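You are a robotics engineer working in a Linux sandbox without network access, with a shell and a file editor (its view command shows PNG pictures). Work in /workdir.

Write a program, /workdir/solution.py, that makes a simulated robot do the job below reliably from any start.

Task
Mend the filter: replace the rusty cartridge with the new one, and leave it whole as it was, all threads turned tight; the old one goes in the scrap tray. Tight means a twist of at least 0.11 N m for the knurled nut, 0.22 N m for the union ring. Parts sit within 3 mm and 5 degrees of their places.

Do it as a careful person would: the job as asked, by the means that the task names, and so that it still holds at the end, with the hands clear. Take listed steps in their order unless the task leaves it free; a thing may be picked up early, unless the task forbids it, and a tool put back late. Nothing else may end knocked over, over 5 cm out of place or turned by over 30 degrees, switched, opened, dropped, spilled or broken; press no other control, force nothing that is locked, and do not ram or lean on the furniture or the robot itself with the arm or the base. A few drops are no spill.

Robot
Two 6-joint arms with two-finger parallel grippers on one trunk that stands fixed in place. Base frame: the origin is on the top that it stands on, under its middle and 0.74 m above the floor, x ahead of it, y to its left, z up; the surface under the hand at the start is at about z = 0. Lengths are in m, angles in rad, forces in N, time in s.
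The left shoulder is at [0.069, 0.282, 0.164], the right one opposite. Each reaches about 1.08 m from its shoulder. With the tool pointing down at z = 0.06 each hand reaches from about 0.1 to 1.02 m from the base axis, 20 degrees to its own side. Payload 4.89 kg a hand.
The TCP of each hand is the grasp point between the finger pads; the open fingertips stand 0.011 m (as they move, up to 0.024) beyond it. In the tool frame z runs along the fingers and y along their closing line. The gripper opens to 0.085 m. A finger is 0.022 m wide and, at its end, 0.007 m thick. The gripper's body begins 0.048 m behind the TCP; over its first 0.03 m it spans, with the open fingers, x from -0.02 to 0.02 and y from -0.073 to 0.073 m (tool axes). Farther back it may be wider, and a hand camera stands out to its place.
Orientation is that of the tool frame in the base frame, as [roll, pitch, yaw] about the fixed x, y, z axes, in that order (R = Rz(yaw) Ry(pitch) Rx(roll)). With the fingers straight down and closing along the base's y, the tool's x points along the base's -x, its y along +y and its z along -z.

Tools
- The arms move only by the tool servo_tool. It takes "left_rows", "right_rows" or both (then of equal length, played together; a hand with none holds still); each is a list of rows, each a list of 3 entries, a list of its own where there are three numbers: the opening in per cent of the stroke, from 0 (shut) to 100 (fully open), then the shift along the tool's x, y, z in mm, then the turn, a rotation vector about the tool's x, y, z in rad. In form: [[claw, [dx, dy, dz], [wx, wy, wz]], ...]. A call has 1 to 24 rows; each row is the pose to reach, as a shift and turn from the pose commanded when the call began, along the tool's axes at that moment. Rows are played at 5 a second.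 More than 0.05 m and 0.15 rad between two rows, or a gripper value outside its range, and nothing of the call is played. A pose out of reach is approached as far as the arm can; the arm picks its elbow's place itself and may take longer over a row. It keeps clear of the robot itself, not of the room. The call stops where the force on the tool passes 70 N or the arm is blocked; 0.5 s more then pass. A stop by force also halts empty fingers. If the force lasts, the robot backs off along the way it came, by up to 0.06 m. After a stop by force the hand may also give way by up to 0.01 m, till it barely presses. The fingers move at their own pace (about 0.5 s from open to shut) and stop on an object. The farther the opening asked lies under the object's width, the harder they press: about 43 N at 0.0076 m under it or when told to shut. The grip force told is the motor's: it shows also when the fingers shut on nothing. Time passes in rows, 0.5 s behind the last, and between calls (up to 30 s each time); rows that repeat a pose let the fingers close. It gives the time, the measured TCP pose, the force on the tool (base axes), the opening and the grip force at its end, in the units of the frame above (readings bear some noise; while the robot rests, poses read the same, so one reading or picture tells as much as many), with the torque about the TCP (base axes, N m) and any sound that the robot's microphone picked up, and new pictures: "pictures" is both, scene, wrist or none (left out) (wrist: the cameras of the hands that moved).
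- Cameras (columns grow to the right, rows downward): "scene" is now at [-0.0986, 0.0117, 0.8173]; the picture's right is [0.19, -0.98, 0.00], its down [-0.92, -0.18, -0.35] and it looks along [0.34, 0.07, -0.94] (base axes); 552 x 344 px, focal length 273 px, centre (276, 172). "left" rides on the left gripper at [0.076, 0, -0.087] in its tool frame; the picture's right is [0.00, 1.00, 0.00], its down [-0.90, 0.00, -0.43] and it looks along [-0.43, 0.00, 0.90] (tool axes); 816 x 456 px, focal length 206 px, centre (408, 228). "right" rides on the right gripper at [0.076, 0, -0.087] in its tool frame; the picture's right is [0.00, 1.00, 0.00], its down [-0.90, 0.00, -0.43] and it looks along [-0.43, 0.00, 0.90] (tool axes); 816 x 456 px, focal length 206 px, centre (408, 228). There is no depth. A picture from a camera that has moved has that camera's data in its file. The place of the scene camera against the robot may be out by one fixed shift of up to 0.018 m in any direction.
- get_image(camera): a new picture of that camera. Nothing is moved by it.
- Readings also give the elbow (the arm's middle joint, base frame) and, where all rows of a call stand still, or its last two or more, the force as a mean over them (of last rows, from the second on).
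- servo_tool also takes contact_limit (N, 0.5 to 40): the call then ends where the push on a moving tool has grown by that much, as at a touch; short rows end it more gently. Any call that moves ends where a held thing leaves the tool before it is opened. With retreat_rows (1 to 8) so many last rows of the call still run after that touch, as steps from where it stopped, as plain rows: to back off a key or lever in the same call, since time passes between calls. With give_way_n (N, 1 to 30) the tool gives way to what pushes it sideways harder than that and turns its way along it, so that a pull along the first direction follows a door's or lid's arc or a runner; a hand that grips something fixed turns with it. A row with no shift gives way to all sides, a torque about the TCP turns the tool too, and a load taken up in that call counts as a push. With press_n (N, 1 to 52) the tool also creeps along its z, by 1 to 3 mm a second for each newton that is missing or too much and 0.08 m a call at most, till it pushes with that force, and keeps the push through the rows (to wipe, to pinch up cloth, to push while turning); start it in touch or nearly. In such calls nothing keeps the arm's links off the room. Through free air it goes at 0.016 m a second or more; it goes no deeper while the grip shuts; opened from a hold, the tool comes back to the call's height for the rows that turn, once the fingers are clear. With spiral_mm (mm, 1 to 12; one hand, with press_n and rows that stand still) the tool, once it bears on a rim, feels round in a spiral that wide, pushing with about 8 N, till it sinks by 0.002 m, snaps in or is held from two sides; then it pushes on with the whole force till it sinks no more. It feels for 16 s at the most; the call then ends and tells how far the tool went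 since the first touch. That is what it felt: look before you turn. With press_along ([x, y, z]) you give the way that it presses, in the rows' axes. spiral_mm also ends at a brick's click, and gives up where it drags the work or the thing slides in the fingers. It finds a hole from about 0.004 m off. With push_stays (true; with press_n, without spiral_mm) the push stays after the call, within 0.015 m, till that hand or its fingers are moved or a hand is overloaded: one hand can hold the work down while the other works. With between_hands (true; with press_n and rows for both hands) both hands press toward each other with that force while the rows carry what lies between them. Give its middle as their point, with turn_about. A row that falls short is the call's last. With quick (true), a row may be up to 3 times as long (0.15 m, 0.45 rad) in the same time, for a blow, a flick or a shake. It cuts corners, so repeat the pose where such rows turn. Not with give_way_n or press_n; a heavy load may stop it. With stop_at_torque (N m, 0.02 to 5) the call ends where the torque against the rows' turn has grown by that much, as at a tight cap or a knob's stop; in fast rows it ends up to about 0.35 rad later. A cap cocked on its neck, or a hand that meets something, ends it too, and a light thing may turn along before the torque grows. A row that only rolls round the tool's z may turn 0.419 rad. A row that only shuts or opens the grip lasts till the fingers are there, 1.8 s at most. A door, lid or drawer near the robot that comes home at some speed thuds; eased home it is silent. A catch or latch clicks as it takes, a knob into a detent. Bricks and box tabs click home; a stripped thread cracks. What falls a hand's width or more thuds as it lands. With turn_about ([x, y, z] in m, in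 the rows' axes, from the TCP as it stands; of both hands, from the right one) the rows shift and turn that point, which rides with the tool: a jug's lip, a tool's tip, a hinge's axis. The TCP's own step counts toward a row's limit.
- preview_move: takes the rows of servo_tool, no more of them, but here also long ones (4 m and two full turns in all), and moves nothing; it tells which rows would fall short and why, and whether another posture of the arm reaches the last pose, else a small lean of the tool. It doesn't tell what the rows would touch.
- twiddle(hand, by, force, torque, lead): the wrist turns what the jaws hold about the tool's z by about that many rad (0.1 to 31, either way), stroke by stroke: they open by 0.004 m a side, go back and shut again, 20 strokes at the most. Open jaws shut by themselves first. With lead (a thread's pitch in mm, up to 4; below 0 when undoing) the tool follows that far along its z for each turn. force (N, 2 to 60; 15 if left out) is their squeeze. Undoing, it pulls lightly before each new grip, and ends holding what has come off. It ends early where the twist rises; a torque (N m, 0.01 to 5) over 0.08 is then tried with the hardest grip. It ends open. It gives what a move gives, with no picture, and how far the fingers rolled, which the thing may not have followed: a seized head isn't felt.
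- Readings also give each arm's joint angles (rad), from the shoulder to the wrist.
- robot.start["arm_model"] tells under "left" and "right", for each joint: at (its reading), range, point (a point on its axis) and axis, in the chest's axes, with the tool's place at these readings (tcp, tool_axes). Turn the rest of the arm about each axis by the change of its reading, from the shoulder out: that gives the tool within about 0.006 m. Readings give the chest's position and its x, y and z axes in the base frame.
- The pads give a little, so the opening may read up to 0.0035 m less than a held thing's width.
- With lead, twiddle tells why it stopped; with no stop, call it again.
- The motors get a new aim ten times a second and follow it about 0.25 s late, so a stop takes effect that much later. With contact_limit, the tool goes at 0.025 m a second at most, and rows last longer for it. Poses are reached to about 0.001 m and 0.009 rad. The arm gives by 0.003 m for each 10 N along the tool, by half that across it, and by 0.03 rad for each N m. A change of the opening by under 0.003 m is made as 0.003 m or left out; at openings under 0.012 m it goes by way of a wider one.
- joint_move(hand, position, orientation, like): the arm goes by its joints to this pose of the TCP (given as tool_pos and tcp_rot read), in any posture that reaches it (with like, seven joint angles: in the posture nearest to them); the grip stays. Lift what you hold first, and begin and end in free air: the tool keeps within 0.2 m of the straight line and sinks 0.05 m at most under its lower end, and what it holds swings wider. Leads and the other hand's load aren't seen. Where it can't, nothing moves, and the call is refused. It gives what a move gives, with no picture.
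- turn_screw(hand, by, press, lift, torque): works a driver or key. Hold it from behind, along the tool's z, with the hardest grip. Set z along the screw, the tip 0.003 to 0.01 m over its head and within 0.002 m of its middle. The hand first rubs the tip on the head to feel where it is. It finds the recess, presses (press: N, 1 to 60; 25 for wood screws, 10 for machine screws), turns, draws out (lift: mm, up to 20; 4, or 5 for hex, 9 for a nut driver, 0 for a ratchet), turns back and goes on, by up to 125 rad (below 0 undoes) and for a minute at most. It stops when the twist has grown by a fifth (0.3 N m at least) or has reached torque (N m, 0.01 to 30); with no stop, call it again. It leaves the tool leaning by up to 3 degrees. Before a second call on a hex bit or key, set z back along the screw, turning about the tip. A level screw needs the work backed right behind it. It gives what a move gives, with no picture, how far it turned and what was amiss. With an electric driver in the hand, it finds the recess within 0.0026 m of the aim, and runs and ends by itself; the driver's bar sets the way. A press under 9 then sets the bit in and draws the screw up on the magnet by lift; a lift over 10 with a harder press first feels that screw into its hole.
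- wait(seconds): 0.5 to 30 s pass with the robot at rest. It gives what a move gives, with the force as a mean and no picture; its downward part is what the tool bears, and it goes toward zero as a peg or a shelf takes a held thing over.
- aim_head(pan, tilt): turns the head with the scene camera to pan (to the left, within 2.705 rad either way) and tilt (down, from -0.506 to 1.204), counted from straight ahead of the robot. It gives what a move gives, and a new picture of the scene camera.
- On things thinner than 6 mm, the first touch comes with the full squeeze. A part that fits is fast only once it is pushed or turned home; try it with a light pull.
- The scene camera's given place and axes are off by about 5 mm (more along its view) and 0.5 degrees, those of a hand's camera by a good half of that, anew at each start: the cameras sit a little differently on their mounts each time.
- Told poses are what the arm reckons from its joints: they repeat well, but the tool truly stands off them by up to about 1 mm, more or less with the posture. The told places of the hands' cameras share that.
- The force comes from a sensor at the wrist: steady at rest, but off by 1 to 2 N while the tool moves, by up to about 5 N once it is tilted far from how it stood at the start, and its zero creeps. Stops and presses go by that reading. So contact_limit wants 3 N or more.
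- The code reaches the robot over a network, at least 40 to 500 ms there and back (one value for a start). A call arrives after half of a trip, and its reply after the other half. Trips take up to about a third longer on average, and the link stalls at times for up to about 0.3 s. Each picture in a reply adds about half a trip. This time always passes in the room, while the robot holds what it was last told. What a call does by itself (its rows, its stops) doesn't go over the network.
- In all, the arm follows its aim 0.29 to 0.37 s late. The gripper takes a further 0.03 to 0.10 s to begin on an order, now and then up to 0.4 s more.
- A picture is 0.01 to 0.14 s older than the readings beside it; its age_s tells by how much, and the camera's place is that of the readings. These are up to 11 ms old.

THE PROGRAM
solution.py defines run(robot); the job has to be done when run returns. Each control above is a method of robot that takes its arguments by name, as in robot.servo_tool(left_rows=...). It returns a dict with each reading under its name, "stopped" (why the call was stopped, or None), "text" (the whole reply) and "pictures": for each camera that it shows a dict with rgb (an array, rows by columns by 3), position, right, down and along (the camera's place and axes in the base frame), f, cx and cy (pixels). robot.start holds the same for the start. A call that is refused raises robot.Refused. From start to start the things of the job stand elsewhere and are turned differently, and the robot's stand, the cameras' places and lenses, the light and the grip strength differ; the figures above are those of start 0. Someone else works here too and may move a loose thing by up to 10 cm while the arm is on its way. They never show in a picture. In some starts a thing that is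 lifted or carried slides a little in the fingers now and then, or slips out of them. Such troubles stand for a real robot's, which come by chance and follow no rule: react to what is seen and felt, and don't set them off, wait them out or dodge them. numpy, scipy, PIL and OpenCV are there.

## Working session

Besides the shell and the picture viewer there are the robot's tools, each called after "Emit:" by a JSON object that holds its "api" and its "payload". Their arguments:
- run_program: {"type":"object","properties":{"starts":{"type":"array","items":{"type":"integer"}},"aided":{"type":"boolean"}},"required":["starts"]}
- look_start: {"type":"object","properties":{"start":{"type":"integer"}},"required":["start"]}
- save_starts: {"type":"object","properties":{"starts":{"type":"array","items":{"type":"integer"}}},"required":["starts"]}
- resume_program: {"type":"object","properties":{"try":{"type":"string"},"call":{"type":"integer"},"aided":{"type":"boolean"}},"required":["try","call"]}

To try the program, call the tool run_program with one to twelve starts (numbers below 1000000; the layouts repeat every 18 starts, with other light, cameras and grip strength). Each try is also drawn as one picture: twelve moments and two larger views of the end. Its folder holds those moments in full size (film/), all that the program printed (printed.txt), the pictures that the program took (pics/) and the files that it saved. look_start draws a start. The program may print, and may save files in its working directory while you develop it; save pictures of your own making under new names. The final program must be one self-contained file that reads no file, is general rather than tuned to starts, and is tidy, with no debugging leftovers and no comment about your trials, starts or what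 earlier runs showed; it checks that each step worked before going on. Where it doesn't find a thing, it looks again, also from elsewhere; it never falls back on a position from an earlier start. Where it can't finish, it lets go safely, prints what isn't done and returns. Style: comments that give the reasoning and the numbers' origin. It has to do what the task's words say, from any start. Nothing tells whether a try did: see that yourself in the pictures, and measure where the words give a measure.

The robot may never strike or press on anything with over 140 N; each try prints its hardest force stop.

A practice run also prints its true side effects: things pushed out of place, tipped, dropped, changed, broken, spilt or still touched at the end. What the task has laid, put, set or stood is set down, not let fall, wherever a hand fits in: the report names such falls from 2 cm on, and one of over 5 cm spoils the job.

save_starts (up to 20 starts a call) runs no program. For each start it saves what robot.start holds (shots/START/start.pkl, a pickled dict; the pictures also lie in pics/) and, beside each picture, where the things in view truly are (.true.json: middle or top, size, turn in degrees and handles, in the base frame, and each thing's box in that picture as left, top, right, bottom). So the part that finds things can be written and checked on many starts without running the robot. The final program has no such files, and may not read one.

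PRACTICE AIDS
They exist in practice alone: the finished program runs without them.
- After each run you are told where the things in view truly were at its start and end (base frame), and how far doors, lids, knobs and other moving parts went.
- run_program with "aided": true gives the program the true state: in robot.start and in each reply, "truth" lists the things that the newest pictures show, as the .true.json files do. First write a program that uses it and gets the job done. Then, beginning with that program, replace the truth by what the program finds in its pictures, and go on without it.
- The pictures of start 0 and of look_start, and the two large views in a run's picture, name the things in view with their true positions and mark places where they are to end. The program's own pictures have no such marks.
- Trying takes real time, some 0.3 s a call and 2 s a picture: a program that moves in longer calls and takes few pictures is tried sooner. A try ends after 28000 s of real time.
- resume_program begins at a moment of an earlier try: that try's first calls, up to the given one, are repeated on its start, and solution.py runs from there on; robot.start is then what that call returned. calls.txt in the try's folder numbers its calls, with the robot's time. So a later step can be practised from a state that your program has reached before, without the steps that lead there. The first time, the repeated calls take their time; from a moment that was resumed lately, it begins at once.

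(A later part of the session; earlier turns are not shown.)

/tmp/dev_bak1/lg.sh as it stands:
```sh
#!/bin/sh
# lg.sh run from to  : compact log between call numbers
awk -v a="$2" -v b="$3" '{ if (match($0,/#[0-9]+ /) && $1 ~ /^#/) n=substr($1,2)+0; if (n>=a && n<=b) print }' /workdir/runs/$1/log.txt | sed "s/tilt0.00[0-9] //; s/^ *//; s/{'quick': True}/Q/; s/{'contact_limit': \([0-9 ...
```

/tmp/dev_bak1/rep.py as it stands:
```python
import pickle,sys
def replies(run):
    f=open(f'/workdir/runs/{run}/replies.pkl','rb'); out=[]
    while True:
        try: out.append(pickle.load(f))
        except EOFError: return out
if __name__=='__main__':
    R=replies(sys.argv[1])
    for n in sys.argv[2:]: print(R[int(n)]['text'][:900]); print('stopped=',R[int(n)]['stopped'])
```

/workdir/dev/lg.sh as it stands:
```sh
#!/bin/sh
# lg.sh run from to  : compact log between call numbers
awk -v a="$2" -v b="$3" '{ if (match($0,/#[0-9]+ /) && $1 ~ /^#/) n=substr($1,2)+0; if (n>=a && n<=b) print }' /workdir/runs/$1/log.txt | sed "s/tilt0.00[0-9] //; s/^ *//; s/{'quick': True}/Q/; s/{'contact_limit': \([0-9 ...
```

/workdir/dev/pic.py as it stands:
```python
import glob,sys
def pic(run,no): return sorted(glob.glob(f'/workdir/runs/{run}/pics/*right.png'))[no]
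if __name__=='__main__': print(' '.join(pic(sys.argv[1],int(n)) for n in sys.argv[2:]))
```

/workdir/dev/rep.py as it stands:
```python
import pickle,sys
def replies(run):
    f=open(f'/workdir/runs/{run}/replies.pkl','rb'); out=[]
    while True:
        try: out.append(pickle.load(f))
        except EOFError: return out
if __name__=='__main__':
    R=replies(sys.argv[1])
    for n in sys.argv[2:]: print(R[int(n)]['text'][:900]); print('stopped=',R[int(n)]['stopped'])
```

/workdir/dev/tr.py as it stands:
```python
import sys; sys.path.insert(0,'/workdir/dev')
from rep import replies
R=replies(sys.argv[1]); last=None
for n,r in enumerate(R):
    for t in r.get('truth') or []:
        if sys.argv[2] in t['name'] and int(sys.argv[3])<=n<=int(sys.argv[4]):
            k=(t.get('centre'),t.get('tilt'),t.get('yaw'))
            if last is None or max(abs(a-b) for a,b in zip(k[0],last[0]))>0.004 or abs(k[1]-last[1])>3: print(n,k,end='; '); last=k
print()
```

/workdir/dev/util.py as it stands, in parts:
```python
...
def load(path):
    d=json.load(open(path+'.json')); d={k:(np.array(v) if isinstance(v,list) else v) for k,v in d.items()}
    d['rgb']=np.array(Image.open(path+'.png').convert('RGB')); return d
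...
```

View /workdir/start0/pics/000_scene.png

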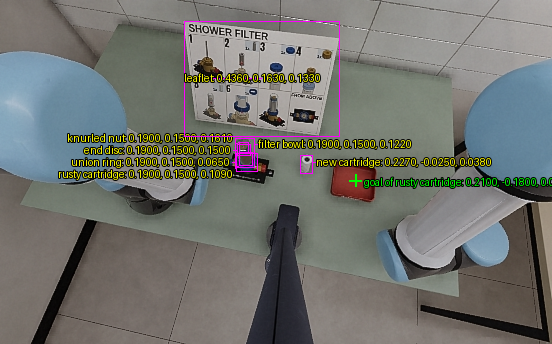

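```bash
cd /workdir && dev/lg.sh 016_start41 195 250 150; dev/lg.sh 016_start31 170 215 120 | grep -n "picture\|put_on\|fetch"
```

```text
#195 t416.9 r3  p[190.5 47.4 250.4] yaw1.590 w68.8/0 F[0.1 0.2 -0.6] Tz-0.030 
#196 t418.1 r1  p[190.5 47.5 250.2] yaw1.590 w68.8/0 F[0.4 0.4 -0.3] Tz-0.010 
check_on_filter(end disc)
#197 t419.9 r1 Q p[191.0 48.9 240.0] yaw1.573 w59.5/0 F[0.0 -0.1 0.3] Tz0.020 
#198 picture 28
on_filter(end disc, view28) -> True 
score 1.00
>> Done: fit the end disc.
install(knurled nut)
put_on(knurled nut)
fetch(knurled nut)
#199 t422.6 r6 Q p[85.9 -102.2 85.6] yaw1.632 w44.8/0 F[0.2 -0.2 0.2] Tz0.010 
#200 picture 29
seek warm 1.00 [87.1 -99.0 6.0]
locate(knurled nut, view29, [86.3 -101.6 0.0], 0.0000) -> True 
= knurled nut [86.8 -98.9 6.0]  err [0.8 -0.9 0.0] (truth#200 tilt 180)
#201 t426.5 r4 CL5 p[86.8 -98.7 26.0] yaw1.632 w44.8/0 F[-0.1 0.3 0.1] Tz0.010 
#202 picture 30
seek warm 1.00 [86.8 -98.9 6.0]
locate(knurled nut, view30, [86.8 -98.9 0.0], 0.0000) -> True 
= knurled nut [86.6 -98.4 6.0]  err [0.6 -0.4 0.0] (truth#202 tilt 180)
#203 t428.4 r2  p[86.7 -98.8 26.0] yaw1.632 w22.7/25 F[0.0 0.9 0.4] Tz0.000 
slide(knurled nut)
#204 picture 31
slide -> -0.0006 
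#205 t430.0 r1  p[87.0 -98.8 56.6] yaw1.632 w22.7/26 F[-0.2 0.6 0.1] Tz-0.010 
#206 t433.6 r13 Q p[191.0 48.7 212.6] yaw-2.414 w22.7/26 F[-0.2 0.2 -0.7] Tz-0.010 
slide(knurled nut, -0.0006)
#207 picture 32
slide -> -0.0016 
#208 t435.3 r1  p[191.0 48.8 200.3] yaw-2.416 w22.7/27 F[-0.3 0.3 0.3] Tz0.010 
#209 t436.4 r1  p[191.1 48.4 201.1] yaw-2.416 w22.7/26 F[-0.2 0.4 0.4] Tz0.000 
#210 t437.5 r1  p[190.1 48.6 201.1] yaw-2.416 w22.7/26 F[-0.3 0.8 0.5] Tz0.000 
#211 t440.2 r9 CL4 p[190.7 49.8 183.5] yaw-2.407 w22.7/26 F[0.6 0.7 -0.9] Tz0.010 STOP9 changed by as much as was asked; the commanded pose now lies o
start_nut(0.0000)
#212 t444.1 r14 ST0.18 p[190.3 49.6 186.0] yaw-1.826 w22.7/26 F[0.9 6.3 -1.1] Tz0.000 
undone 5.09 twist -0.001
is_fast()
#213 t445.4 r2  p[190.2 48.4 191.3] yaw-1.824 w22.7/26 F[0.1 1.2 0.0] Tz0.000 
#214 t446.6 r1  p[190.4 49.2 187.1] yaw-1.822 w22.7/26 F[1.2 5.4 1.1] Tz0.010 
is_fast -> False 
start_nut -> False 
draw_off(knurled nut)
#215 t448.3 r4 CL12 p[190.0 48.4 201.5] yaw-1.822 w22.7/26 F[-0.3 -0.2 -1.1] Tz0.000 
#216 t449.4 r1  p[190.2 48.5 213.8] yaw-1.822 w22.7/26 F[0.1 0.4 -0.9] Tz-0.010 
!! Setback the knurled nut does not go onto its seat
>> Setback: the knurled nut does not go onto its seat.
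recover()
#217 t450.6 r1  p[190.3 48.5 243.8] yaw-1.822 w22.7/25 F[-0.1 0.2 -1.0] Tz-0.010 
set_aside(knurled nut)
free_spot(knurled nut) -> [170.0 -100.0 0.0] 
#218 t454.2 r13 Q p[169.2 -100.6 71.5] yaw1.407 w22.7/26 F[-0.1 0.5 -0.4] Tz0.000 
#219 picture 33
lower(knurled nut, [170.0 -100.0 0.0])
#220 t458.3 r14 CL4 p[169.4 -100.0 25.6] yaw1.405 w22.4/26 F[-0.1 1.0 -0.2] Tz0.010 STOP14 changed by as much as was asked; the commanded pose now lie
lower -> True 
leave_standing(knurled nut, [170.0 -100.0 0.0])
#221 t459.8 r2  p[169.7 -100.1 26.2] yaw1.405 w44.8/0 F[-0.0 0.9 0.0] Tz0.000 
#222 picture 34
#223 t461.9 r3  p[169.5 -100.2 106.8] yaw1.405 w44.8/0 F[-0.1 0.8 -0.4] Tz-0.010 
seek warm 1.00 [169.4 -99.4 6.0]
locate(knurled nut, view34, [169.4 -100.0 0.0], 0.0000) -> True 
= knurled nut [169.7 -99.3 6.0]  err [0.7 -0.3 0.0] (truth#223 tilt 180)
#224 t463.5 r2  p[169.4 -100.2 105.6] yaw1.405 w58.9/0 F[0.1 0.6 -0.6] Tz0.000 
#225 t465.5 r5  p[170.3 -99.3 250.2] yaw1.405 w58.9/0 F[0.6 0.2 -0.7] Tz-0.010 
#226 t466.6 r1  p[170.3 -99.3 249.9] yaw1.405 w58.9/0 F[0.5 0.7 0.0] Tz0.000 
take_stock()
#227 t468.4 r4 Q p[190.2 48.8 239.4] yaw1.564 w58.9/0 F[0.3 -0.3 -1.0] Tz-0.010 
#228 picture 35
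on_filter(end disc, view35) -> True 
score 1.00
seek blue 0.65 [292.0 -103.0 9.0]
locate(bowl, view35) -> True 
= bowl [292.6 -102.7 9.0]  err [2.6 -3.7 0.0] (truth#228 tilt 0)
seek warm 0.32 [203.0 20.0 37.5]
locate(rusty cartridge, view35) -> False cpu0.5
seek warm 0.38 [171.0 -102.0 6.0]
locate(knurled nut, view35) -> False cpu0.5
#229 t473.1 r10 Q p[240.1 -80.2 339.3] yaw-0.004 w58.9/0 F[0.1 1.0 -0.4] Tz0.010 
#230 picture 36
seek warm 0.88 [214.0 -280.0 37.5]
seek warm 0.87 [214.0 -279.0 41.5]
locate(rusty cartridge, view36, [214.0 -280.0 37.5], 0.0040, 0.5000) -> True 
= rusty cartridge [213.8 -280.1 41.5]  err [-0.2 -5.1 -0.5] (truth#230 tilt 0)
locate(rusty cartridge, view36) -> True 
= rusty cartridge [213.8 -280.1 41.5]  err [-0.2 -5.1 -0.5] (truth#230 tilt 0)
seek warm 0.97 [169.0 -102.0 6.0]
locate(knurled nut, view36) -> True 
= knurled nut [168.4 -101.6 6.0]  err [-0.6 -2.6 0.0] (truth#230 tilt 180)
install(knurled nut)
put_on(knurled nut)
fetch(knurled nut)
#231 t476.2 r7 Q p[168.2 -101.3 86.2] yaw1.592 w44.8/0 F[-0.1 0.2 0.7] Tz0.020 
#232 picture 37
seek warm 1.00 [169.3 -99.9 6.0]
locate(knurled nut, view37, [168.4 -101.6 0.0], 0.0000) -> True 
= knurled nut [169.4 -100.2 6.0]  err [0.4 -1.2 0.0] (truth#232 tilt 180)
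#233 t480.1 r4 CL5 p[168.8 -100.2 26.2] yaw1.592 w44.8/0 F[0.2 -0.3 -0.1] Tz-0.010 
#234 picture 38
seek warm 1.00 [169.4 -100.2 6.0]
locate(knurled nut, view38, [169.4 -100.2 0.0], 0.0000) -> True 
= knurled nut [169.4 -99.8 6.0]  err [0.4 -0.8 0.0] (truth#234 tilt 180)
#235 t481.8 r1  p[168.8 -100.2 26.4] yaw1.601 w44.8/0 F[0.1 -0.3 -0.1] Tz0.000 
#236 t482.9 r1  p[169.8 -100.6 25.1] yaw1.601 w44.8/0 F[0.3 0.2 -0.1] Tz0.000 
#237 t484.1 r1  p[169.1 -100.0 26.1] yaw1.594 w44.8/0 F[0.0 0.0 0.4] Tz0.000 
#238 t485.2 r1  p[169.0 -100.0 26.0] yaw1.594 w44.8/0 F[-0.3 0.1 0.2] Tz0.000 
#239 t486.3 r1  p[169.8 -101.2 25.9] yaw1.594 w44.8/0 F[-0.5 0.4 -0.3] Tz0.000 
#240 t487.7 r2  p[168.7 -101.1 26.0] yaw1.594 w22.7/26 F[0.2 0.4 -0.1] Tz0.010 
slide(knurled nut)
#241 picture 39
slide -> -0.0024 
#242 t489.3 r1  p[168.6 -101.0 56.3] yaw1.594 w22.7/26 F[0.3 -0.1 -0.7] Tz-0.010 
#243 t492.9 r13 Q p[189.7 49.2 212.8] yaw-2.414 w22.7/26 F[0.7 -0.2 -0.9] Tz0.000 
slide(knurled nut, -0.0024)
#244 picture 40
slide -> -0.0019 
#245 t494.7 r1  p[190.4 48.7 201.3] yaw-2.407 w22.7/27 F[-0.3 0.8 -0.2] Tz0.010 
#246 t496.9 r9 CL4 p[190.5 49.2 191.2] yaw-2.409 w22.7/27 F[2.1 1.3 0.0] Tz0.000 STOP7 changed by as much as was asked; the commanded pose now lies on
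#247 t501.1 r2 {'press_n': 6, 'spiral_mm': 3} p[191.7 50.4 180.7] yaw-2.409 w22.7/27 F[1.3 1.6 3.3] Tz0.020 STOP2 it sank and bears again, or is held 
#248 t502.2 r1 CL4 p[191.7 50.6 180.7] yaw-2.409 w22.7/27 F[-0.2 -0.1 2.2] Tz0.010 
start_nut(0.0000)
REFUSED servo_tool row 1 steps farther than a row can; nothing moved {'right_rows': [[14.705882352941176, [-2.005382707179562, 0.21669955190326573, -0
!! Setback a move was refused (row 1 steps farther than a row can; nothing moved)
>> Setback: a move was refused (row 1 steps farther than a row can; nothing moved).
recover()
#249 t503.9 r2  p[191.2 50.5 179.0] yaw-2.409 w44.8/0 F[0.4 0.1 -0.2] Tz0.000 
#250 t505.2 r2  p[191.3 50.5 180.0] yaw-2.409 w58.9/0 F[0.3 0.4 -0.5] Tz0.000 
1:#170 picture 25
6:#172 picture 26
15:#177 picture 27
20:#180 picture 28
36:#192 picture 29
43:put_on(knurled nut)
44:fetch(knurled nut)
46:#194 picture 30
51:#196 picture 31
57:#198 picture 32
62:#201 picture 33
82:#214 picture 34
```

```bash
cd /workdir && cat dev/mont.py; grep -n "REFUSED" runs/016_start41/log.txt | cut -c1-600; python dev/mont.py m0.png 4 3 crop=340,150,476,290 $(python dev/pic.py 016_start41 29 30 34 38) $(python dev/pic.py 016_start31 30 31 32 33)
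```

```text
import sys
from PIL import Image, ImageDraw
# mont.py out cols scale [crop=x0,y0,x1,y1] files...
out, cols, sc = sys.argv[1], int(sys.argv[2]), float(sys.argv[3]); fs = sys.argv[4:]
crop=None; rot=False
while '=' in fs[0]:
    k,v=fs[0].split('='); fs=fs[1:]
    if k=='crop': crop=tuple(map(int,v.split(',')))
    if k=='rot': rot=True
ims=[]
for f in fs:
    im=Image.open(f).convert('RGB')
    if crop: im=im.crop(crop)
    if rot: im=im.rotate(180)
    im=im.resize((int(im.width*sc),int(im.height*sc)),Image.LANCZOS)
    ImageDraw.Draw(im).text((2,2),'/'.join(f.split('/')[-3:]).replace('pics/',''),fill=(255,255,0)); ims.append(im)
w=max(i.width for i in ims); h=max(i.height for i in ims)
W=Image.new('RGB',(w*cols,h*((len(ims)+cols-1)//cols)))
for i,im in enumerate(ims): W.paste(im,((i%cols)*w,(i//cols)*h))
W.save(out)
500:      REFUSED servo_tool row 1 steps farther than a row can; nothing moved {'right_rows': [[14.705882352941176, [-2.005382707179562, 0.21669955190326573, -0.43520120174114757], [0.0, 0.0, 0.40714285714285703]], [14.705882352941176, [-2.0053827071795616, 0.2166995519032657, -0.8704024034823236], [0.0, 0.0, 0.8142857142857141]], [14.705882352941176, [-2.0053827071795616, 0.2166995519032657, -1.3056036052234719], [0.0, 0.0, 1.2214285714285715]], [14.705882352941176, [-2.0053827071795616, 0.2166995519032657, -1.74080480696462], [0.0, 0.0, 1.6285714285714286]], [14.705882352941176, [-2.00538270
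```

View /workdir/m0.png

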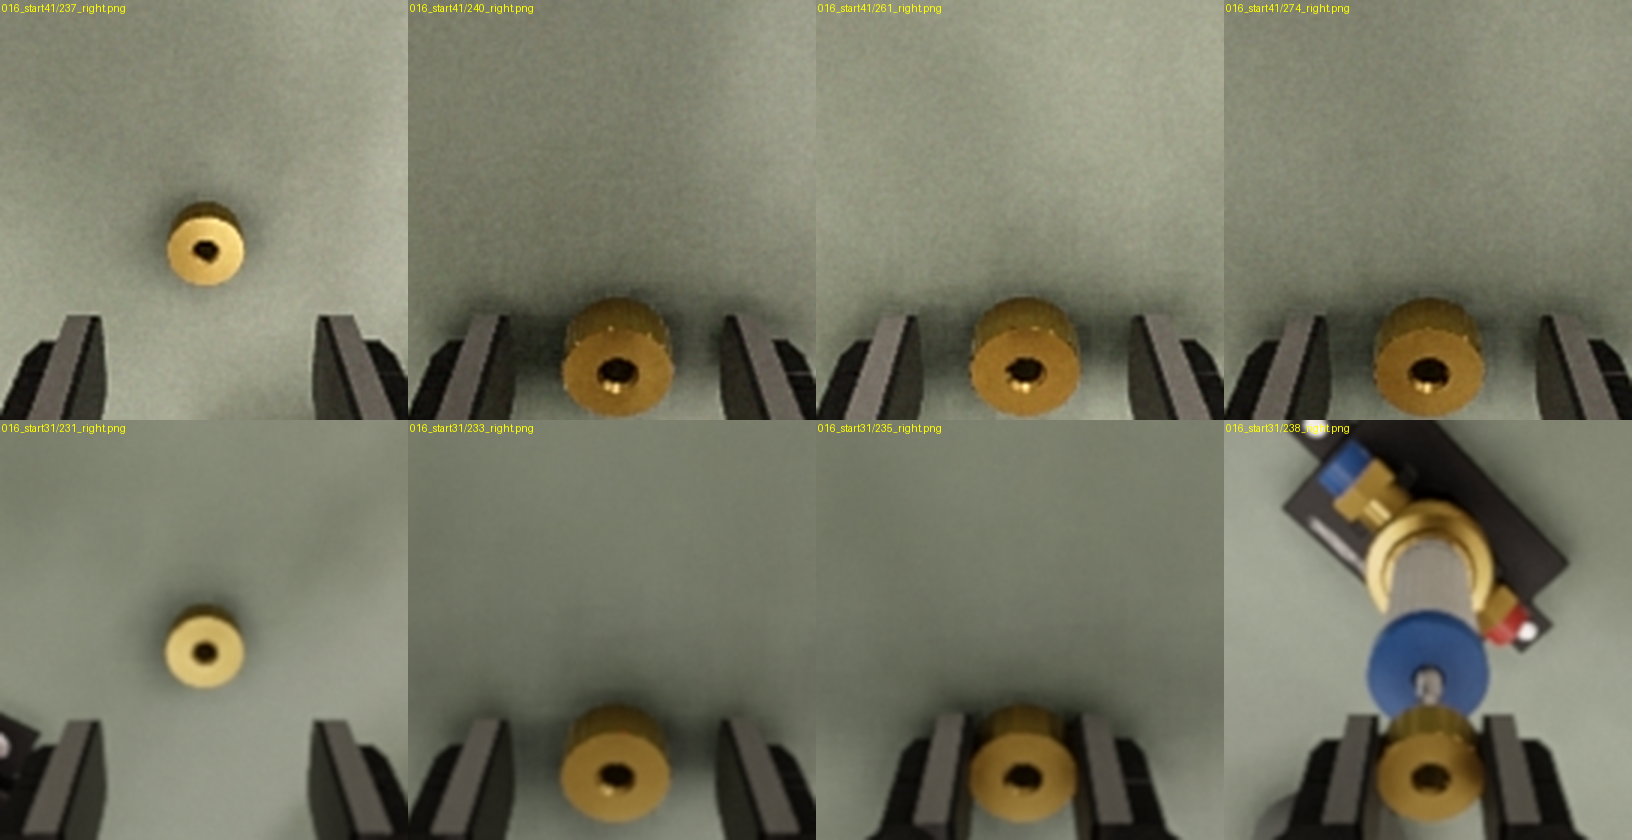

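```bash
cd /workdir && cat runs/016_start4/printed.txt | cut -c1-200; python dev/tr.py 016_start4 bowl 100 2000 | cut -c1-900; n=$(grep -n "install(bowl)" runs/016_start4/log.txt | head -1 | cut -d: -f1); sed -n "$n,+45p" runs/016_start4/log.txt | sed 's/^ *//' | cut -c1-150
```

```text
#137 Setback: the knurled nut has slipped from the fingers.
#301 Setback: the bowl does not go onto its seat.
#305 Setback: the bowl did not meet the table.
#309 Setback: the bowl did not meet the table.
#313 Setback: the bowl did not meet the table.
#317 Setback: the bowl did not meet the table.
#321 Setback: the bowl did not meet the table.
#321 Giving up: too many setbacks. Not done: fit the bowl; see that the rusty cartridge is in the tray.
end #328 t=602
100 ([0.31, -0.161, 0.056], 0, -95.0); 289 ([0.189, 0.082, 0.226], 22, -93.0); 291 ([0.189, 0.08, 0.216], 25, -94.0); 295 ([0.192, 0.061, 0.176], 54, -101.0); 296 ([0.194, 0.055, 0.172], 61, -105.0); 298 ([0.198, 0.049, 0.178], 74, -119.0); 300 ([0.199, 0.049, 0.193], 73, -119.0); 301 ([0.193, 0.053, 0.257], 73, -119.0); 302 ([0.193, 0.054, 0.286], 73, -119.0); 303 ([0.329, -0.208, 0.105], 73, -124.0); 305 ([0.329, -0.207, 0.052], 73, -124.0); 306 ([0.329, -0.208, 0.082], 73, -124.0); 307 ([0.329, -0.208, 0.105], 73, -124.0); 309 ([0.329, -0.207, 0.052], 73, -124.0); 310 ([0.329, -0.208, 0.081], 73, -124.0); 311 ([0.328, -0.208, 0.105], 73, -124.0); 313 ([0.329, -0.207, 0.051], 73, -124.0); 314 ([0.328, -0.207, 0.081], 73, -124.0); 315 ([0.328, -0.208, 0.104], 73, -124.0); 317 ([0.329, -0.207, 0.051], 73, -124.0); 318 ([0.328, -0.207, 0.081], 73, -125.0); 319 ([0.328, -0.207, 0.104], 73,
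install(bowl)
put_on(bowl)
fetch(bowl)
travel([308.9 -161.7 154.0], 1.5633, 0.0660)
#278 t512.4 r8 {'quick': True} p[307.9 -161.6 153.5] yaw1.559 tilt0.007 w66.3/0 F[0.1 0.6 0.6] Tz0.020 
#279 picture 35
seek blue 0.62 [309.9 -161.7 9.0]
locate(bowl, view35, [308.9 -161.7 0.0], 0.0000) -> True 
= bowl [309.9 -160.7 9.0]  err [-0.1 0.3 0.0] (truth#279 tilt 0)
#280 t515.7 r4 {'contact_limit': 5} p[309.5 -160.4 93.9] yaw1.562 tilt0.006 w66.3/0 F[-0.1 0.5 0.7] Tz0.030 
#281 picture 36
seek blue 0.63 [309.1 -160.7 9.0]
locate(bowl, view36, [309.9 -160.7 0.0], 0.0000) -> True 
= bowl [309.6 -160.5 9.0]  err [-0.4 0.5 0.0] (truth#281 tilt 0)
#282 t516.8 r1  p[309.4 -160.5 94.0] yaw1.562 tilt0.006 w66.3/0 F[-0.2 0.8 1.0] Tz0.030 
#283 t517.8 r1  p[310.6 -160.0 93.9] yaw1.562 tilt0.004 w66.3/0 F[0.1 0.5 1.0] Tz0.020 
#284 t518.7 r1  p[310.6 -160.0 93.9] yaw1.562 tilt0.004 w66.3/0 F[0.2 1.0 1.0] Tz0.020 
#285 t519.6 r1  p[309.6 -159.8 94.0] yaw1.562 tilt0.004 w66.3/0 F[0.4 0.7 0.9] Tz0.030 
#286 t520.8 r2  p[309.5 -159.8 94.2] yaw1.571 tilt0.004 w43.5/28 F[-0.3 0.1 1.8] Tz0.030 
slide(bowl)
#287 picture 37
slide -> -0.0061 
#288 t522.2 r1  p[309.5 -160.1 124.0] yaw1.571 tilt0.000 w42.8/33 F[0.3 0.9 1.0] Tz0.010 
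travel([189.7 100.6 291.0], 1.6456)
#289 t525.6 r13 {'quick': True} p[189.1 101.0 290.5] yaw1.648 tilt0.006 w42.4/32 F[0.7 -1.0 1.1] Tz0.030 
slide(bowl, 0.0039)
#290 picture 38
slide -> -0.0089 
#291 t526.8 r1  p[189.3 100.3 279.0] yaw1.646 tilt0.006 w42.4/33 F[-0.3 -1.1 1.3] Tz0.020 
#292 t527.7 r1  p[189.3 100.3 279.0] yaw1.646 tilt0.006 w42.4/32 F[-0.2 -1.3 0.5] Tz0.020 
#293 t528.6 r1  p[190.4 101.0 278.6] yaw1.646 tilt0.007 w42.4/32 F[-0.2 -1.4 1.0] Tz0.040 
#294 t529.6 r1  p[189.9 100.6 278.8] yaw1.646 tilt0.007 w42.4/32 F[0.7 -0.9 0.5] Tz0.040 
#295 t533.5 r24 {'contact_limit': 8} p[189.4 100.9 224.3] yaw1.646 tilt0.004 w42.8/32 F[-0.2 0.9 0.0] Tz0.040 stopped in row 17 (right hand): the forc
#296 t539.6 r2 {'press_n': 6, 'spiral_mm': 3} p[190.6 98.2 216.0] yaw1.646 tilt0.011 w42.8/32 F[0.2 -1.2 5.2] Tz0.040 stopped in row 2 (right hand): i
#297 t540.8 r16 {'contact_limit': 8} p[190.5 98.1 216.1] yaw1.646 tilt0.009 w42.8/32 F[-0.2 0.0 0.4] Tz0.020 stopped in row 3 (right hand): the force 
#298 t558.1 r2 {'press_n': 6, 'spiral_mm': 4} p[194.4 97.1 211.2] yaw1.645 tilt0.020 w42.8/32 F[-0.1 -1.5 6.0] Tz0.040 
#299 t559.2 r15 {'contact_limit': 8} p[194.4 96.3 211.2] yaw1.646 tilt0.007 w42.8/32 F[-0.1 0.5 2.2] Tz0.020 stopped in row 3 (right hand): the force 
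draw_off(bowl)
#300 t560.8 r4 {'contact_limit': 12} p[195.1 96.8 227.1] yaw1.646 tilt0.003 w42.8/32 F[-0.3 0.8 -0.5] Tz0.000 
#301 t562.3 r4  p[189.7 100.6 291.5] yaw1.646 tilt0.003 w42.8/32 F[0.0 0.6 0.0] Tz0.000 
!! Setback the bowl does not go onto its seat
>> Setback: the bowl does not go onto its seat.
recover()
#302 t563.2 r1  p[189.8 100.9 320.3] yaw1.646 tilt0.003 w42.8/33 F[-0.3 1.0 -1.1] Tz0.000 
set_aside(bowl)
free_spot(bowl) -> [330.0 -160.0 0.0] 
```

```bash
cd /workdir && n=$(grep -n "stand_clear" runs/016_start38/log.txt | head -1 | cut -d: -f1); sed -n "$((n-6)),+32p" runs/016_start38/log.txt | sed 's/^ *//' | cut -c1-170; grep -n "fold_left" runs/016_start38/log.txt; grep -l preview runs/*/calls.txt | head; cat dev/plan.py
```

```text
= rusty cartridge [161.2 -112.2 41.5]  err [-2.8 -3.2 -0.5] (truth#175 tilt 0)
locate(rusty cartridge, view25) -> True cpu0.8
= rusty cartridge [161.2 -112.2 41.5]  err [-2.8 -3.2 -0.5] (truth#175 tilt 0)
install(new cartridge)
put_on(new cartridge)
fetch(new cartridge)
stand_clear(new cartridge)
free_spot(new cartridge) -> [310.0 -200.0 0.0] 
travel([326.6 243.1 220.0], 0.2618, 0.0517)
#176 t359.0 r5 {'quick': True} p[327.4 243.6 220.3] yaw0.260 tilt0.003 w51.7/0 F[-0.5 -0.2 0.1] Tz0.030 
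#177 picture 26
seek white 0.64 [314.2 237.1 37.5]
locate(new cartridge, view26, [308.2 238.1 15.0]) -> True 
= new cartridge [337.0 247.0 15.0] LYING [0.97 0.26 0.00] err [-1.0 1.0 0.0] (truth#177 tilt 90)
travel([319.1 242.2 220.0], 0.2618)
#178 t360.7 r1 {'quick': True} p[318.9 242.6 220.4] yaw0.260 tilt0.003 w51.7/0 F[-0.2 -0.2 0.2] Tz0.030 
travel([319.1 242.2 86.4], 0.2618, tilt=0.7854)
#179 t362.4 r4 {'quick': True} p[319.3 242.1 87.6] yaw0.261 tilt0.787 w51.7/0 F[1.6 -2.7 -2.9] Tz0.390 
#180 t364.2 r6 {'contact_limit': 5} p[319.2 242.0 66.2] yaw0.261 tilt0.789 w51.7/0 F[1.6 -2.7 -3.3] Tz0.400 
#181 t365.6 r2  p[319.1 242.0 66.2] yaw0.261 tilt0.789 w19.6/0 F[1.7 -2.5 -3.5] Tz0.400 
!! Setback the fingers did not close on the new cartridge
>> Setback: the fingers did not close on the new cartridge.
recover()
withdraw()
#182 t367.3 r2  p[319.1 242.0 66.2] yaw0.261 tilt0.789 w84.8/0 F[1.7 -2.4 -3.5] Tz0.340 
#183 t368.7 r3  p[299.8 237.1 128.9] yaw0.262 tilt0.789 w84.8/0 F[1.8 -2.6 -4.0] Tz0.380 
#184 t370.5 r5  p[299.6 236.8 250.3] yaw0.261 tilt0.787 w84.8/0 F[1.4 -2.5 -4.2] Tz0.360 
#185 t372.5 r6  p[300.6 237.1 250.0] yaw0.266 tilt0.004 w84.8/0 F[-0.4 0.2 0.0] Tz0.010 
take_stock()
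travel([189.7 150.3 240.0], 1.5708, 0.0600, least_z=0.2400)
#186 t374.4 r5 {'quick': True} p[189.9 149.8 240.9] yaw1.571 tilt0.003 w60.0/0 F[0.0 0.1 -0.2] Tz0.010 
#187 picture 27
seek blue 0.64 [288.0 -2.0 9.0]
2:  fold_left_arm(0.0000)
19:  fold_left_arm(0.0000)
runs/007_start8/calls.txt
runs/007_start9/calls.txt
import sys,os,json,numpy as np
sys.path[:0]=['/workdir','/workdir/dev']; os.chdir('/tmp')
import solution as S
from mock import Mock
def setup(st):
    m=Mock(st); m.r['stopped']=None
    T={t['name']:t for t in m.start['truth']}
    j=S.Job(m); j.axis=np.array([*T['rusty cartridge']['centre'][:2],0]); j.ports=-np.pi/2
    tr=T['scrap tray']; j.tray=np.array([*(tr.get('top') or tr['centre'])[:2],np.radians(tr['yaw'])])
    L=T['leaflet']; f=np.radians(L['yaw']-90); c=np.array(L['centre'][:2])+0.0965*np.array([np.cos(f),np.sin(f)]); j.leaflet=[S.easel(*c,f)]
    j.places[S.NEW]=(np.array([*T['new cartridge']['centre'][:2],0]),S.UP)
    sp=S.grid([*S.TABLE_MIDDLE,0],[*S.TABLE_REACH,0],[.02,.02,1]); j.bare=sp[(sp[:,0]<.5)&(sp[:,0]>.05)&(abs(sp[:,1])<.4)]
    j.make_room(); return j,m
if __name__=='__main__':
  for st in range(18):
    try: j,m=setup(st)
    except KeyError as e: print(st,'no',e); continue
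    sec=j.sector(S.RING_THREAD); o=f'{st} axis {j.axis[:2]} ring {sec[1]:.2f}-{sec[2]:.2f}'
    for p in (S.BOWL,S.NUT,S.DISC):
        j.seated.remove(p); f=j.free_spot(p); j.places[p]=(f,S.UP); o+=f' {p.name[-4:]} {np.round(f[:2],2)}'
    j.seated.clear(); o+=' rooms '+' '.join(f'{1000*j.best_yaw(p,j.places[p][0])[1]:.0f}' for p in j.places)
    print(o)
```

```bash
cd /workdir && grep -n -A6 "preview" runs/007_start8/calls.txt | cut -c1-400 | head -20; grep -n -i -B1 -A6 "preview\|short" runs/007_start8/printed.txt | cut -c1-400 | head -40; python dev/rep.py 016_start38 180; cat dev/mock.py
```

```text
2:2 2.4 s preview_move
3:3 2.5 s preview_move
4-4 3.9 s servo_tool
5-5 8.6 s servo_tool
6-6 13.4 s servo_tool
7-7 15.8 s servo_tool
8-8 18.1 s servo_tool
9-9 19.2 s servo_tool
time: 364.2
left_tool_pos: [0.4205, 0.2866, 0.6597]
left_tcp_rot: [3.14, 0.0, -3.141]
left_contact_force: [0.4, -0.9, 1.1]
left_ft_torque: [0.12, 0.03, -0.01]
left_grip_width: 0.0852
left_grip_force: 0.0
left_joint angles: [0.0, 0.059, 0.0, 0.583, 0.642, 1.573, -0.002]
left_elbow: [0.085, 0.4132, 0.5879]
right_tool_pos: [0.3192, 0.242, 0.0662]
right_tcp_rot: [3.138, 0.789, -2.883]
right_contact_force: [1.6, -2.7, -3.3]
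right_ft_torque: [0.43, -0.1, 0.4]
right_grip_width: 0.0517
right_grip_force: 0.1
right_joint angles: [1.204, 0.703, 0.0, 1.749, 2.988, 2.182, 0.771]
right_elbow: [0.1522, -0.1611, 0.488]
right hand out of reach, approached as far as the arm can: row 3 (row 3: the arm would meet the other arm; short by 0.01 m and 0.0 rad)
right joints allow a turn about the tool's z of: [2.269, -3.665]
chest position: [0.0001, -0.0001, 0.1641]
chest axes: [[1.0, 0.0, 0.0], [0.0, 1.0, 0.0],
stopped= None
import sys,pickle,json,copy,numpy as np; sys.path.insert(0,'/workdir')
from scipy.spatial.transform import Rotation as Rot
import solution as S
class Mock:
    class Refused(Exception): pass
    def __init__(s,st):
        s.start=pickle.load(open(f'/workdir/shots/{st}/start.pkl','rb')); s.start['truth']=json.load(open(f'/workdir/shots/{st}/pics/000_scene.true.json'))['things']
        s.r=copy.deepcopy(s.start); s.r['text']=''; s.n=0
    def get_image(s,camera): return {'pictures':s.start['pictures'],'text':'','stopped':None}
    def servo_tool(s,left_rows=None,right_rows=None,quick=False,**k):
        n='left' if left_rows else 'right'; rows=left_rows or right_rows; assert 1<=len(rows)<=24
        lp,lw=np.zeros(3),np.zeros(3)
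        for c,p,w in rows:
            assert 0<=c<=100
            d=(Rot.from_rotvec(lw).inv()*Rot.from_rotvec(w)).as_rotvec(); lim=0.45 if quick else 0.419 if np.hypot(*d[:2])<1e-6 else 0.15
            assert np.linalg.norm(d)<=lim and np.linalg.norm(np.array(p)-lp)<=(150 if quick else 50),(d,p,lp)
            lp,lw=np.array(p),np.array(w)
        R=Rot.from_euler('xyz',s.r[n+'_tcp_rot']); s.r=dict(s.r)
        s.r[n+'_tool_pos']=list(s.r[n+'_tool_pos']+R.apply(lp/1000)); s.r[n+'_tcp_rot']=list((R*Rot.from_rotvec(lw)).as_euler('xyz')); s.r[n+'_grip_width']=c*0.00085
        s.r['time']+=0.2*len(rows)+0.8; s.n+=1
        return s.r
if __name__=='__main__':
    m=Mock(int(sys.argv[1])); S.run(m); print(m.n,m.r['time'])
```

```bash
cd /workdir && python dev/rep.py 016_start36 338 | tail -12; python - <<'E'
import pickle
s=pickle.load(open('shots/0/start.pkl','rb'))
m=s['arm_model']['right']
for k,v in m.items():
    if k=='joints':
        for j in v: print(j)
    else: print(k,str(v)[:900])
E
grep -h "slide ->" runs/016_start*/log.txt | awk '{printf "%s ", $3}' | fold -w 200; grep -h "passed its limit" runs/01[1-6]*/log.txt | wc -l
```

```text
right_ft_torque: [0.13, -0.1, -0.12]
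right_grip_width: 0.0583
right_grip_force: 11.6
right_joint angles: [0.759, 0.431, 0.0, 2.005, 2.185, 0.728, -1.895]
right_elbow: [0.184, -0.2931, 0.5501]
right joints allow a turn about the tool's z of: [4.887, -1.047]
chest position: [0.0002, 0.0, 0.1638]
chest axes: [[1.0, 0.0, 0.0], [0.0, 1.0, 0.0], [0.0, 0.0, 1.0]]
head pan, tilt: [0.082, 0.984]
stops so far: 1, the hardest at 70 N
stopped in row 2 (right hand): the force on th
stopped= stopped in row 2 (right hand): the force on the tool passed its limit at 70 N (the readings are from after the stop); the commanded pose is now the measured one
at [0.38537, 0.23789, 0.0, 1.21318, 1.45229, 1.57062, 0.38502]
range [[-2.96706, 2.96706], [-1.65806, 1.95477], [0.0, 0.0], [0.03491, 2.86234], [-1.15192, 4.76475], [-2.96706, 2.96706], [-3.05433, 3.05433]]
point [[0.06, -0.42, 0.0], [0.0081, -0.2921, 0.0], [0.0081, -0.2921, 0.0], [0.1502, -0.3759, 0.4131], [0.5109, -0.2296, 0.4599], [0.4631, -0.1119, 0.4599], [0.5559, -0.0743, 0.36]]
axis [[0.0, 0.0, 1.0], [-0.3758, 0.9267, 0.0], [0.0, 0.0, 0.0], [-0.3758, 0.9267, 0.0], [0.3758, -0.9267, 0.0], [-0.9267, -0.3758, -0.0012], [0.0011, 0.0005, -1.0]]
slides [False, False, False, False, False, False, False]
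tcp [0.556, -0.0742, 0.2179]
tool_axes [[-1.0, -0.0002, -0.0011], [-0.0002, 1.0, 0.0005], [0.0011, 0.0005, -1.0]]
-0.0020 0.0002 -0.0005 0.0002 -0.0008 -0.0008 -0.0120 -0.0004 0.0014 0.0134 -0.0013 0.0004 0.0008 -0.0017 -0.0088 0.0031 0.0002 -0.0002 -0.0020 0.0012 -0.0027 0.0008 -0.0091 -0.0006 -0.0002 0.0004 -0.
0006 -0.0002 -0.0010 -0.0001 -0.0129 -0.0000 -0.0002 0.0001 -0.0003 0.0005 -0.0009 0.0029 -0.0113 0.0005 0.0005 -0.0002 -0.0001 -0.0006 -0.0011 -0.0004 -0.0030 0.0004 -0.0110 -0.0034 -0.0001 0.0007 -0
.0005 0.0005 -0.0008 0.0011 -0.0061 -0.0089 -0.0003 0.0001 -0.0016 0.0006 -0.0006 -0.0016 -0.0024 -0.0019 -0.0039 -0.0018 -0.0040 -0.0016 -0.0045 0.0017 -0.0002 -0.0000 -0.0002 0.0001 -0.0014 0.0007 -
0.0109 -0.0112 -0.0084 0.0004 -0.0003 -0.0006 0.0001 -0.0026 0.0009 -0.0091 -0.0011 15
```

```bash
cd /workdir && grep -H "passed its limit" runs/01[1-6]*/log.txt | grep "#[0-9]" | sed 's/log.txt: */ /' | cut -c1-150; grep -H -B3 -A8 "slide -> 0.0134" runs/016*/log.txt | sed 's/log.txt[-:] */ /' | cut -c1-170
```

```text
runs/015_start1/ #304 t571.0 r7  p[189.3 145.8 184.6] yaw1.439 tilt0.029 w42.8/36 F[-0.7 -0.6 -1.5] Tz-0.010 stopped in row 4 (right hand): the force 
runs/015_start7/ #354 t655.5 r7  p[88.9 147.8 173.8] yaw1.651 tilt0.018 w43.2/31 F[0.8 -0.9 -2.4] Tz-0.020 stopped in row 4 (right hand): the force on
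runs/015_start7/ #355 t656.7 r1  p[89.2 146.4 189.0] yaw1.652 tilt0.015 w42.4/30 F[1.6 -1.0 -4.0] Tz-0.040 stopped in row 1 (right hand): the force on
runs/015_start7/ #356 t657.8 r1  p[89.5 144.9 196.8] yaw1.652 tilt0.009 w42.4/30 F[-0.7 -0.1 -3.5] Tz0.000 stopped in row 1 (right hand): the force on
runs/016_start36/ #338 t690.8 r2  p[198.1 144.6 70.9] yaw2.542 tilt0.871 w58.3/12 F[-1.4 -2.1 -1.2] Tz-0.120 stopped in row 2 (right hand): the force 
runs/016_start33/ #168 t362.8 r11 {'quick': True} p[191.3 150.0 261.0] yaw1.496 tilt0.003 w28.8/35 F[-0.2 0.8 -0.7] Tz0.010 
runs/016_start33/ slide(new cartridge, 0.0014)
runs/016_start33/ #169 picture 23
runs/016_start33/ slide -> 0.0134 
runs/016_start33/ #170 t364.4 r1  p[190.6 149.9 262.4] yaw1.496 tilt0.003 w28.8/35 F[0.0 0.7 -0.7] Tz0.010 
runs/016_start33/ #171 t370.1 r24 {'contact_limit': 8} p[190.5 150.0 166.2] yaw1.496 tilt0.003 w28.8/34 F[-1.1 0.3 -0.1] Tz0.020 
runs/016_start33/ #172 t371.7 r4 {'contact_limit': 8} p[190.7 150.1 158.8] yaw1.496 tilt0.004 w28.8/35 F[-0.2 1.0 1.7] Tz0.010 stopped in row 4 (right hand): the force on
runs/016_start33/ #173 t373.2 r2  p[190.7 150.1 158.7] yaw1.496 tilt0.004 w52.0/0 F[-0.3 0.8 0.9] Tz0.010 
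runs/016_start33/ withdraw()
runs/016_start33/ #174 t374.5 r2  p[190.3 150.0 158.4] yaw1.496 tilt0.006 w66.1/0 F[0.2 1.1 1.0] Tz0.020 
runs/016_start33/ #175 t376.2 r4  p[189.9 149.6 249.5] yaw1.496 tilt0.002 w66.1/0 F[0.3 0.6 -0.5] Tz-0.010 
runs/016_start33/ #176 t377.4 r1  p[190.8 150.0 250.3] yaw1.496 tilt0.003 w66.1/0 F[-0.2 0.5 -0.2] Tz-0.010 
```

```bash
cd /workdir && dev/lg.sh 015_start1 290 306 150; echo; dev/lg.sh 015_start7 348 358 150
```

```text
#290 t517.1 r1  p[310.0 198.6 123.7] yaw1.563 w43.7/30 F[-0.5 0.2 -1.7] Tz-0.010 
#291 t520.3 r12 Q p[189.9 148.7 290.7] yaw1.499 w43.7/30 F[-0.8 -0.5 -0.9] Tz0.020 
slide(bowl, 0.0011)
#292 picture 35
slide -> -0.0057 
#293 t521.4 r1  p[189.8 148.9 273.1] yaw1.499 w43.7/30 F[-0.3 0.0 -0.4] Tz0.010 
#294 t522.3 r1  p[189.6 149.9 272.9] yaw1.499 w43.7/30 F[-0.4 0.0 -0.7] Tz0.010 
#295 t523.2 r1  p[189.6 149.9 272.9] yaw1.499 w43.7/30 F[-0.3 -0.1 -0.8] Tz0.010 
#296 t524.1 r1  p[190.0 148.9 273.9] yaw1.489 w43.7/30 F[-0.7 -0.5 -0.6] Tz0.000 
#297 t525.0 r1  p[189.7 149.4 273.4] yaw1.500 w43.7/30 F[0.4 -0.2 -1.0] Tz0.000 
#298 t530.5 r24 CL8 p[189.8 149.6 179.1] yaw1.500 w43.7/30 F[0.0 -0.3 -0.2] Tz0.010 
#299 t532.6 r8 CL8 p[189.9 149.8 160.3] yaw1.500 w43.7/30 F[-0.3 -0.2 1.6] Tz0.020 STOP7 changed by as much as was asked; the commanded pose now lies 
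#300 t550.0 r2 {'press_n': 6, 'spiral_mm': 3} p[189.8 148.7 160.1] yaw1.451 tilt0.021 w43.7/30 F[-0.5 -0.1 5.0] Tz0.010 
#301 t551.1 r3 CL8 p[189.9 148.7 160.0] yaw1.451 tilt0.021 w43.7/30 F[-0.3 -0.2 1.2] Tz0.010 STOP3 changed by as much as was asked; the commanded pose
#302 t568.4 r2 {'press_n': 6, 'spiral_mm': 4} p[190.1 147.6 159.8] yaw1.441 tilt0.032 w43.1/30 F[-0.5 -0.5 5.0] Tz0.030 
#303 t569.6 r3 CL8 p[189.8 147.4 159.8] yaw1.441 tilt0.032 w43.1/29 F[-0.2 -0.6 1.3] Tz0.000 STOP3 changed by as much as was asked; the commanded pose
#304 t571.0 r7  p[189.3 145.8 184.6] yaw1.439 tilt0.029 w42.8/36 F[-0.7 -0.6 -1.5] Tz-0.010 STOP4 passed its limit at 70 N (the readings are from afte
!! Setback the arm was stopped (STOP4 passed its limit at 70 N (the readings are from after the stop); the commanded pose is now the measured one)
>> Setback: the arm was stopped (STOP4 passed its limit at 70 N (the readings are from after the stop); the commanded pose is now the measured one).
recover()
#305 t572.1 r1  p[189.2 145.6 215.2] yaw1.439 tilt0.030 w31.9/0 F[0.0 -0.5 0.3] Tz0.010 STOP1 the held thing left the tool; the commanded pose is now 
!! Setback the bowl has slipped from the fingers
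>> Setback: the bowl has slipped from the fingers.
recover()
#306 t573.5 r2  p[189.2 145.6 214.9] yaw1.439 tilt0.027 w45.9/0 F[0.3 -0.2 0.4] Tz0.010 

#348 t615.1 r24 CL8 p[89.8 150.2 181.7] yaw1.666 w43.7/26 F[-0.3 -0.4 -0.8] Tz0.030 
#349 t617.3 r8 CL8 p[90.0 150.5 160.5] yaw1.666 w43.7/26 F[0.1 -0.4 0.9] Tz-0.010 STOP8 changed by as much as was asked; the commanded pose now lies o
#350 t634.6 r2 {'press_n': 6, 'spiral_mm': 3} p[89.3 151.2 160.5] yaw1.662 w43.7/26 F[0.0 -0.1 4.5] Tz-0.030 
#351 t635.7 r3 CL8 p[89.4 151.2 160.5] yaw1.664 w43.7/26 F[0.4 -0.4 0.2] Tz-0.030 STOP3 changed by as much as was asked; the commanded pose now lies o
#352 t653.1 r2 {'press_n': 6, 'spiral_mm': 4} p[88.5 149.8 160.5] yaw1.652 tilt0.021 w43.2/32 F[0.2 -0.5 4.6] Tz0.020 
#353 t654.2 r3 CL8 p[88.6 149.9 160.4] yaw1.651 tilt0.026 w43.2/32 F[2.7 0.3 1.3] Tz0.010 STOP3 changed by as much as was asked; the commanded pose no
#354 t655.5 r7  p[88.9 147.8 173.8] yaw1.651 tilt0.018 w43.2/31 F[0.8 -0.9 -2.4] Tz-0.020 STOP4 passed its limit at 70 N (the readings are from after 
!! Setback the arm was stopped (STOP4 passed its limit at 70 N (the readings are from after the stop); the commanded pose is now the measured one)
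>> Setback: the arm was stopped (STOP4 passed its limit at 70 N (the readings are from after the stop); the commanded pose is now the measured one).
recover()
#355 t656.7 r1  p[89.2 146.4 189.0] yaw1.652 tilt0.015 w42.4/30 F[1.6 -1.0 -4.0] Tz-0.040 STOP1 passed its limit at 70 N (the readings are from after 
!! Setback the arm was stopped (STOP1 passed its limit at 70 N (the readings are from after the stop); the commanded pose is now the measured one)
>> Setback: the arm was stopped (STOP1 passed its limit at 70 N (the readings are from after the stop); the commanded pose is now the measured one).
recover()
#356 t657.8 r1  p[89.5 144.9 196.8] yaw1.652 w42.4/30 F[-0.7 -0.1 -3.5] Tz0.000 STOP1 passed its limit at 70 N (the readings are from after the stop);
!! Setback the arm was stopped (STOP1 passed its limit at 70 N (the readings are from after the stop); the commanded pose is now the measured one)
>> Setback: the arm was stopped (STOP1 passed its limit at 70 N (the readings are from after the stop); the commanded pose is now the measured one).
recover()
#357 t658.8 r1  p[89.8 144.8 228.0] yaw1.651 tilt0.012 w32.5/0 F[-0.4 -1.0 -1.0] Tz0.000 STOP1 the held thing left the tool; the commanded pose is now
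!! Setback the bowl has slipped from the fingers
>> Setback: the bowl has slipped from the fingers.
recover()
#358 t660.1 r2  p[89.8 144.8 227.7] yaw1.651 tilt0.011 w46.3/0 F[-0.3 -0.4 -0.6] Tz0.020 
```

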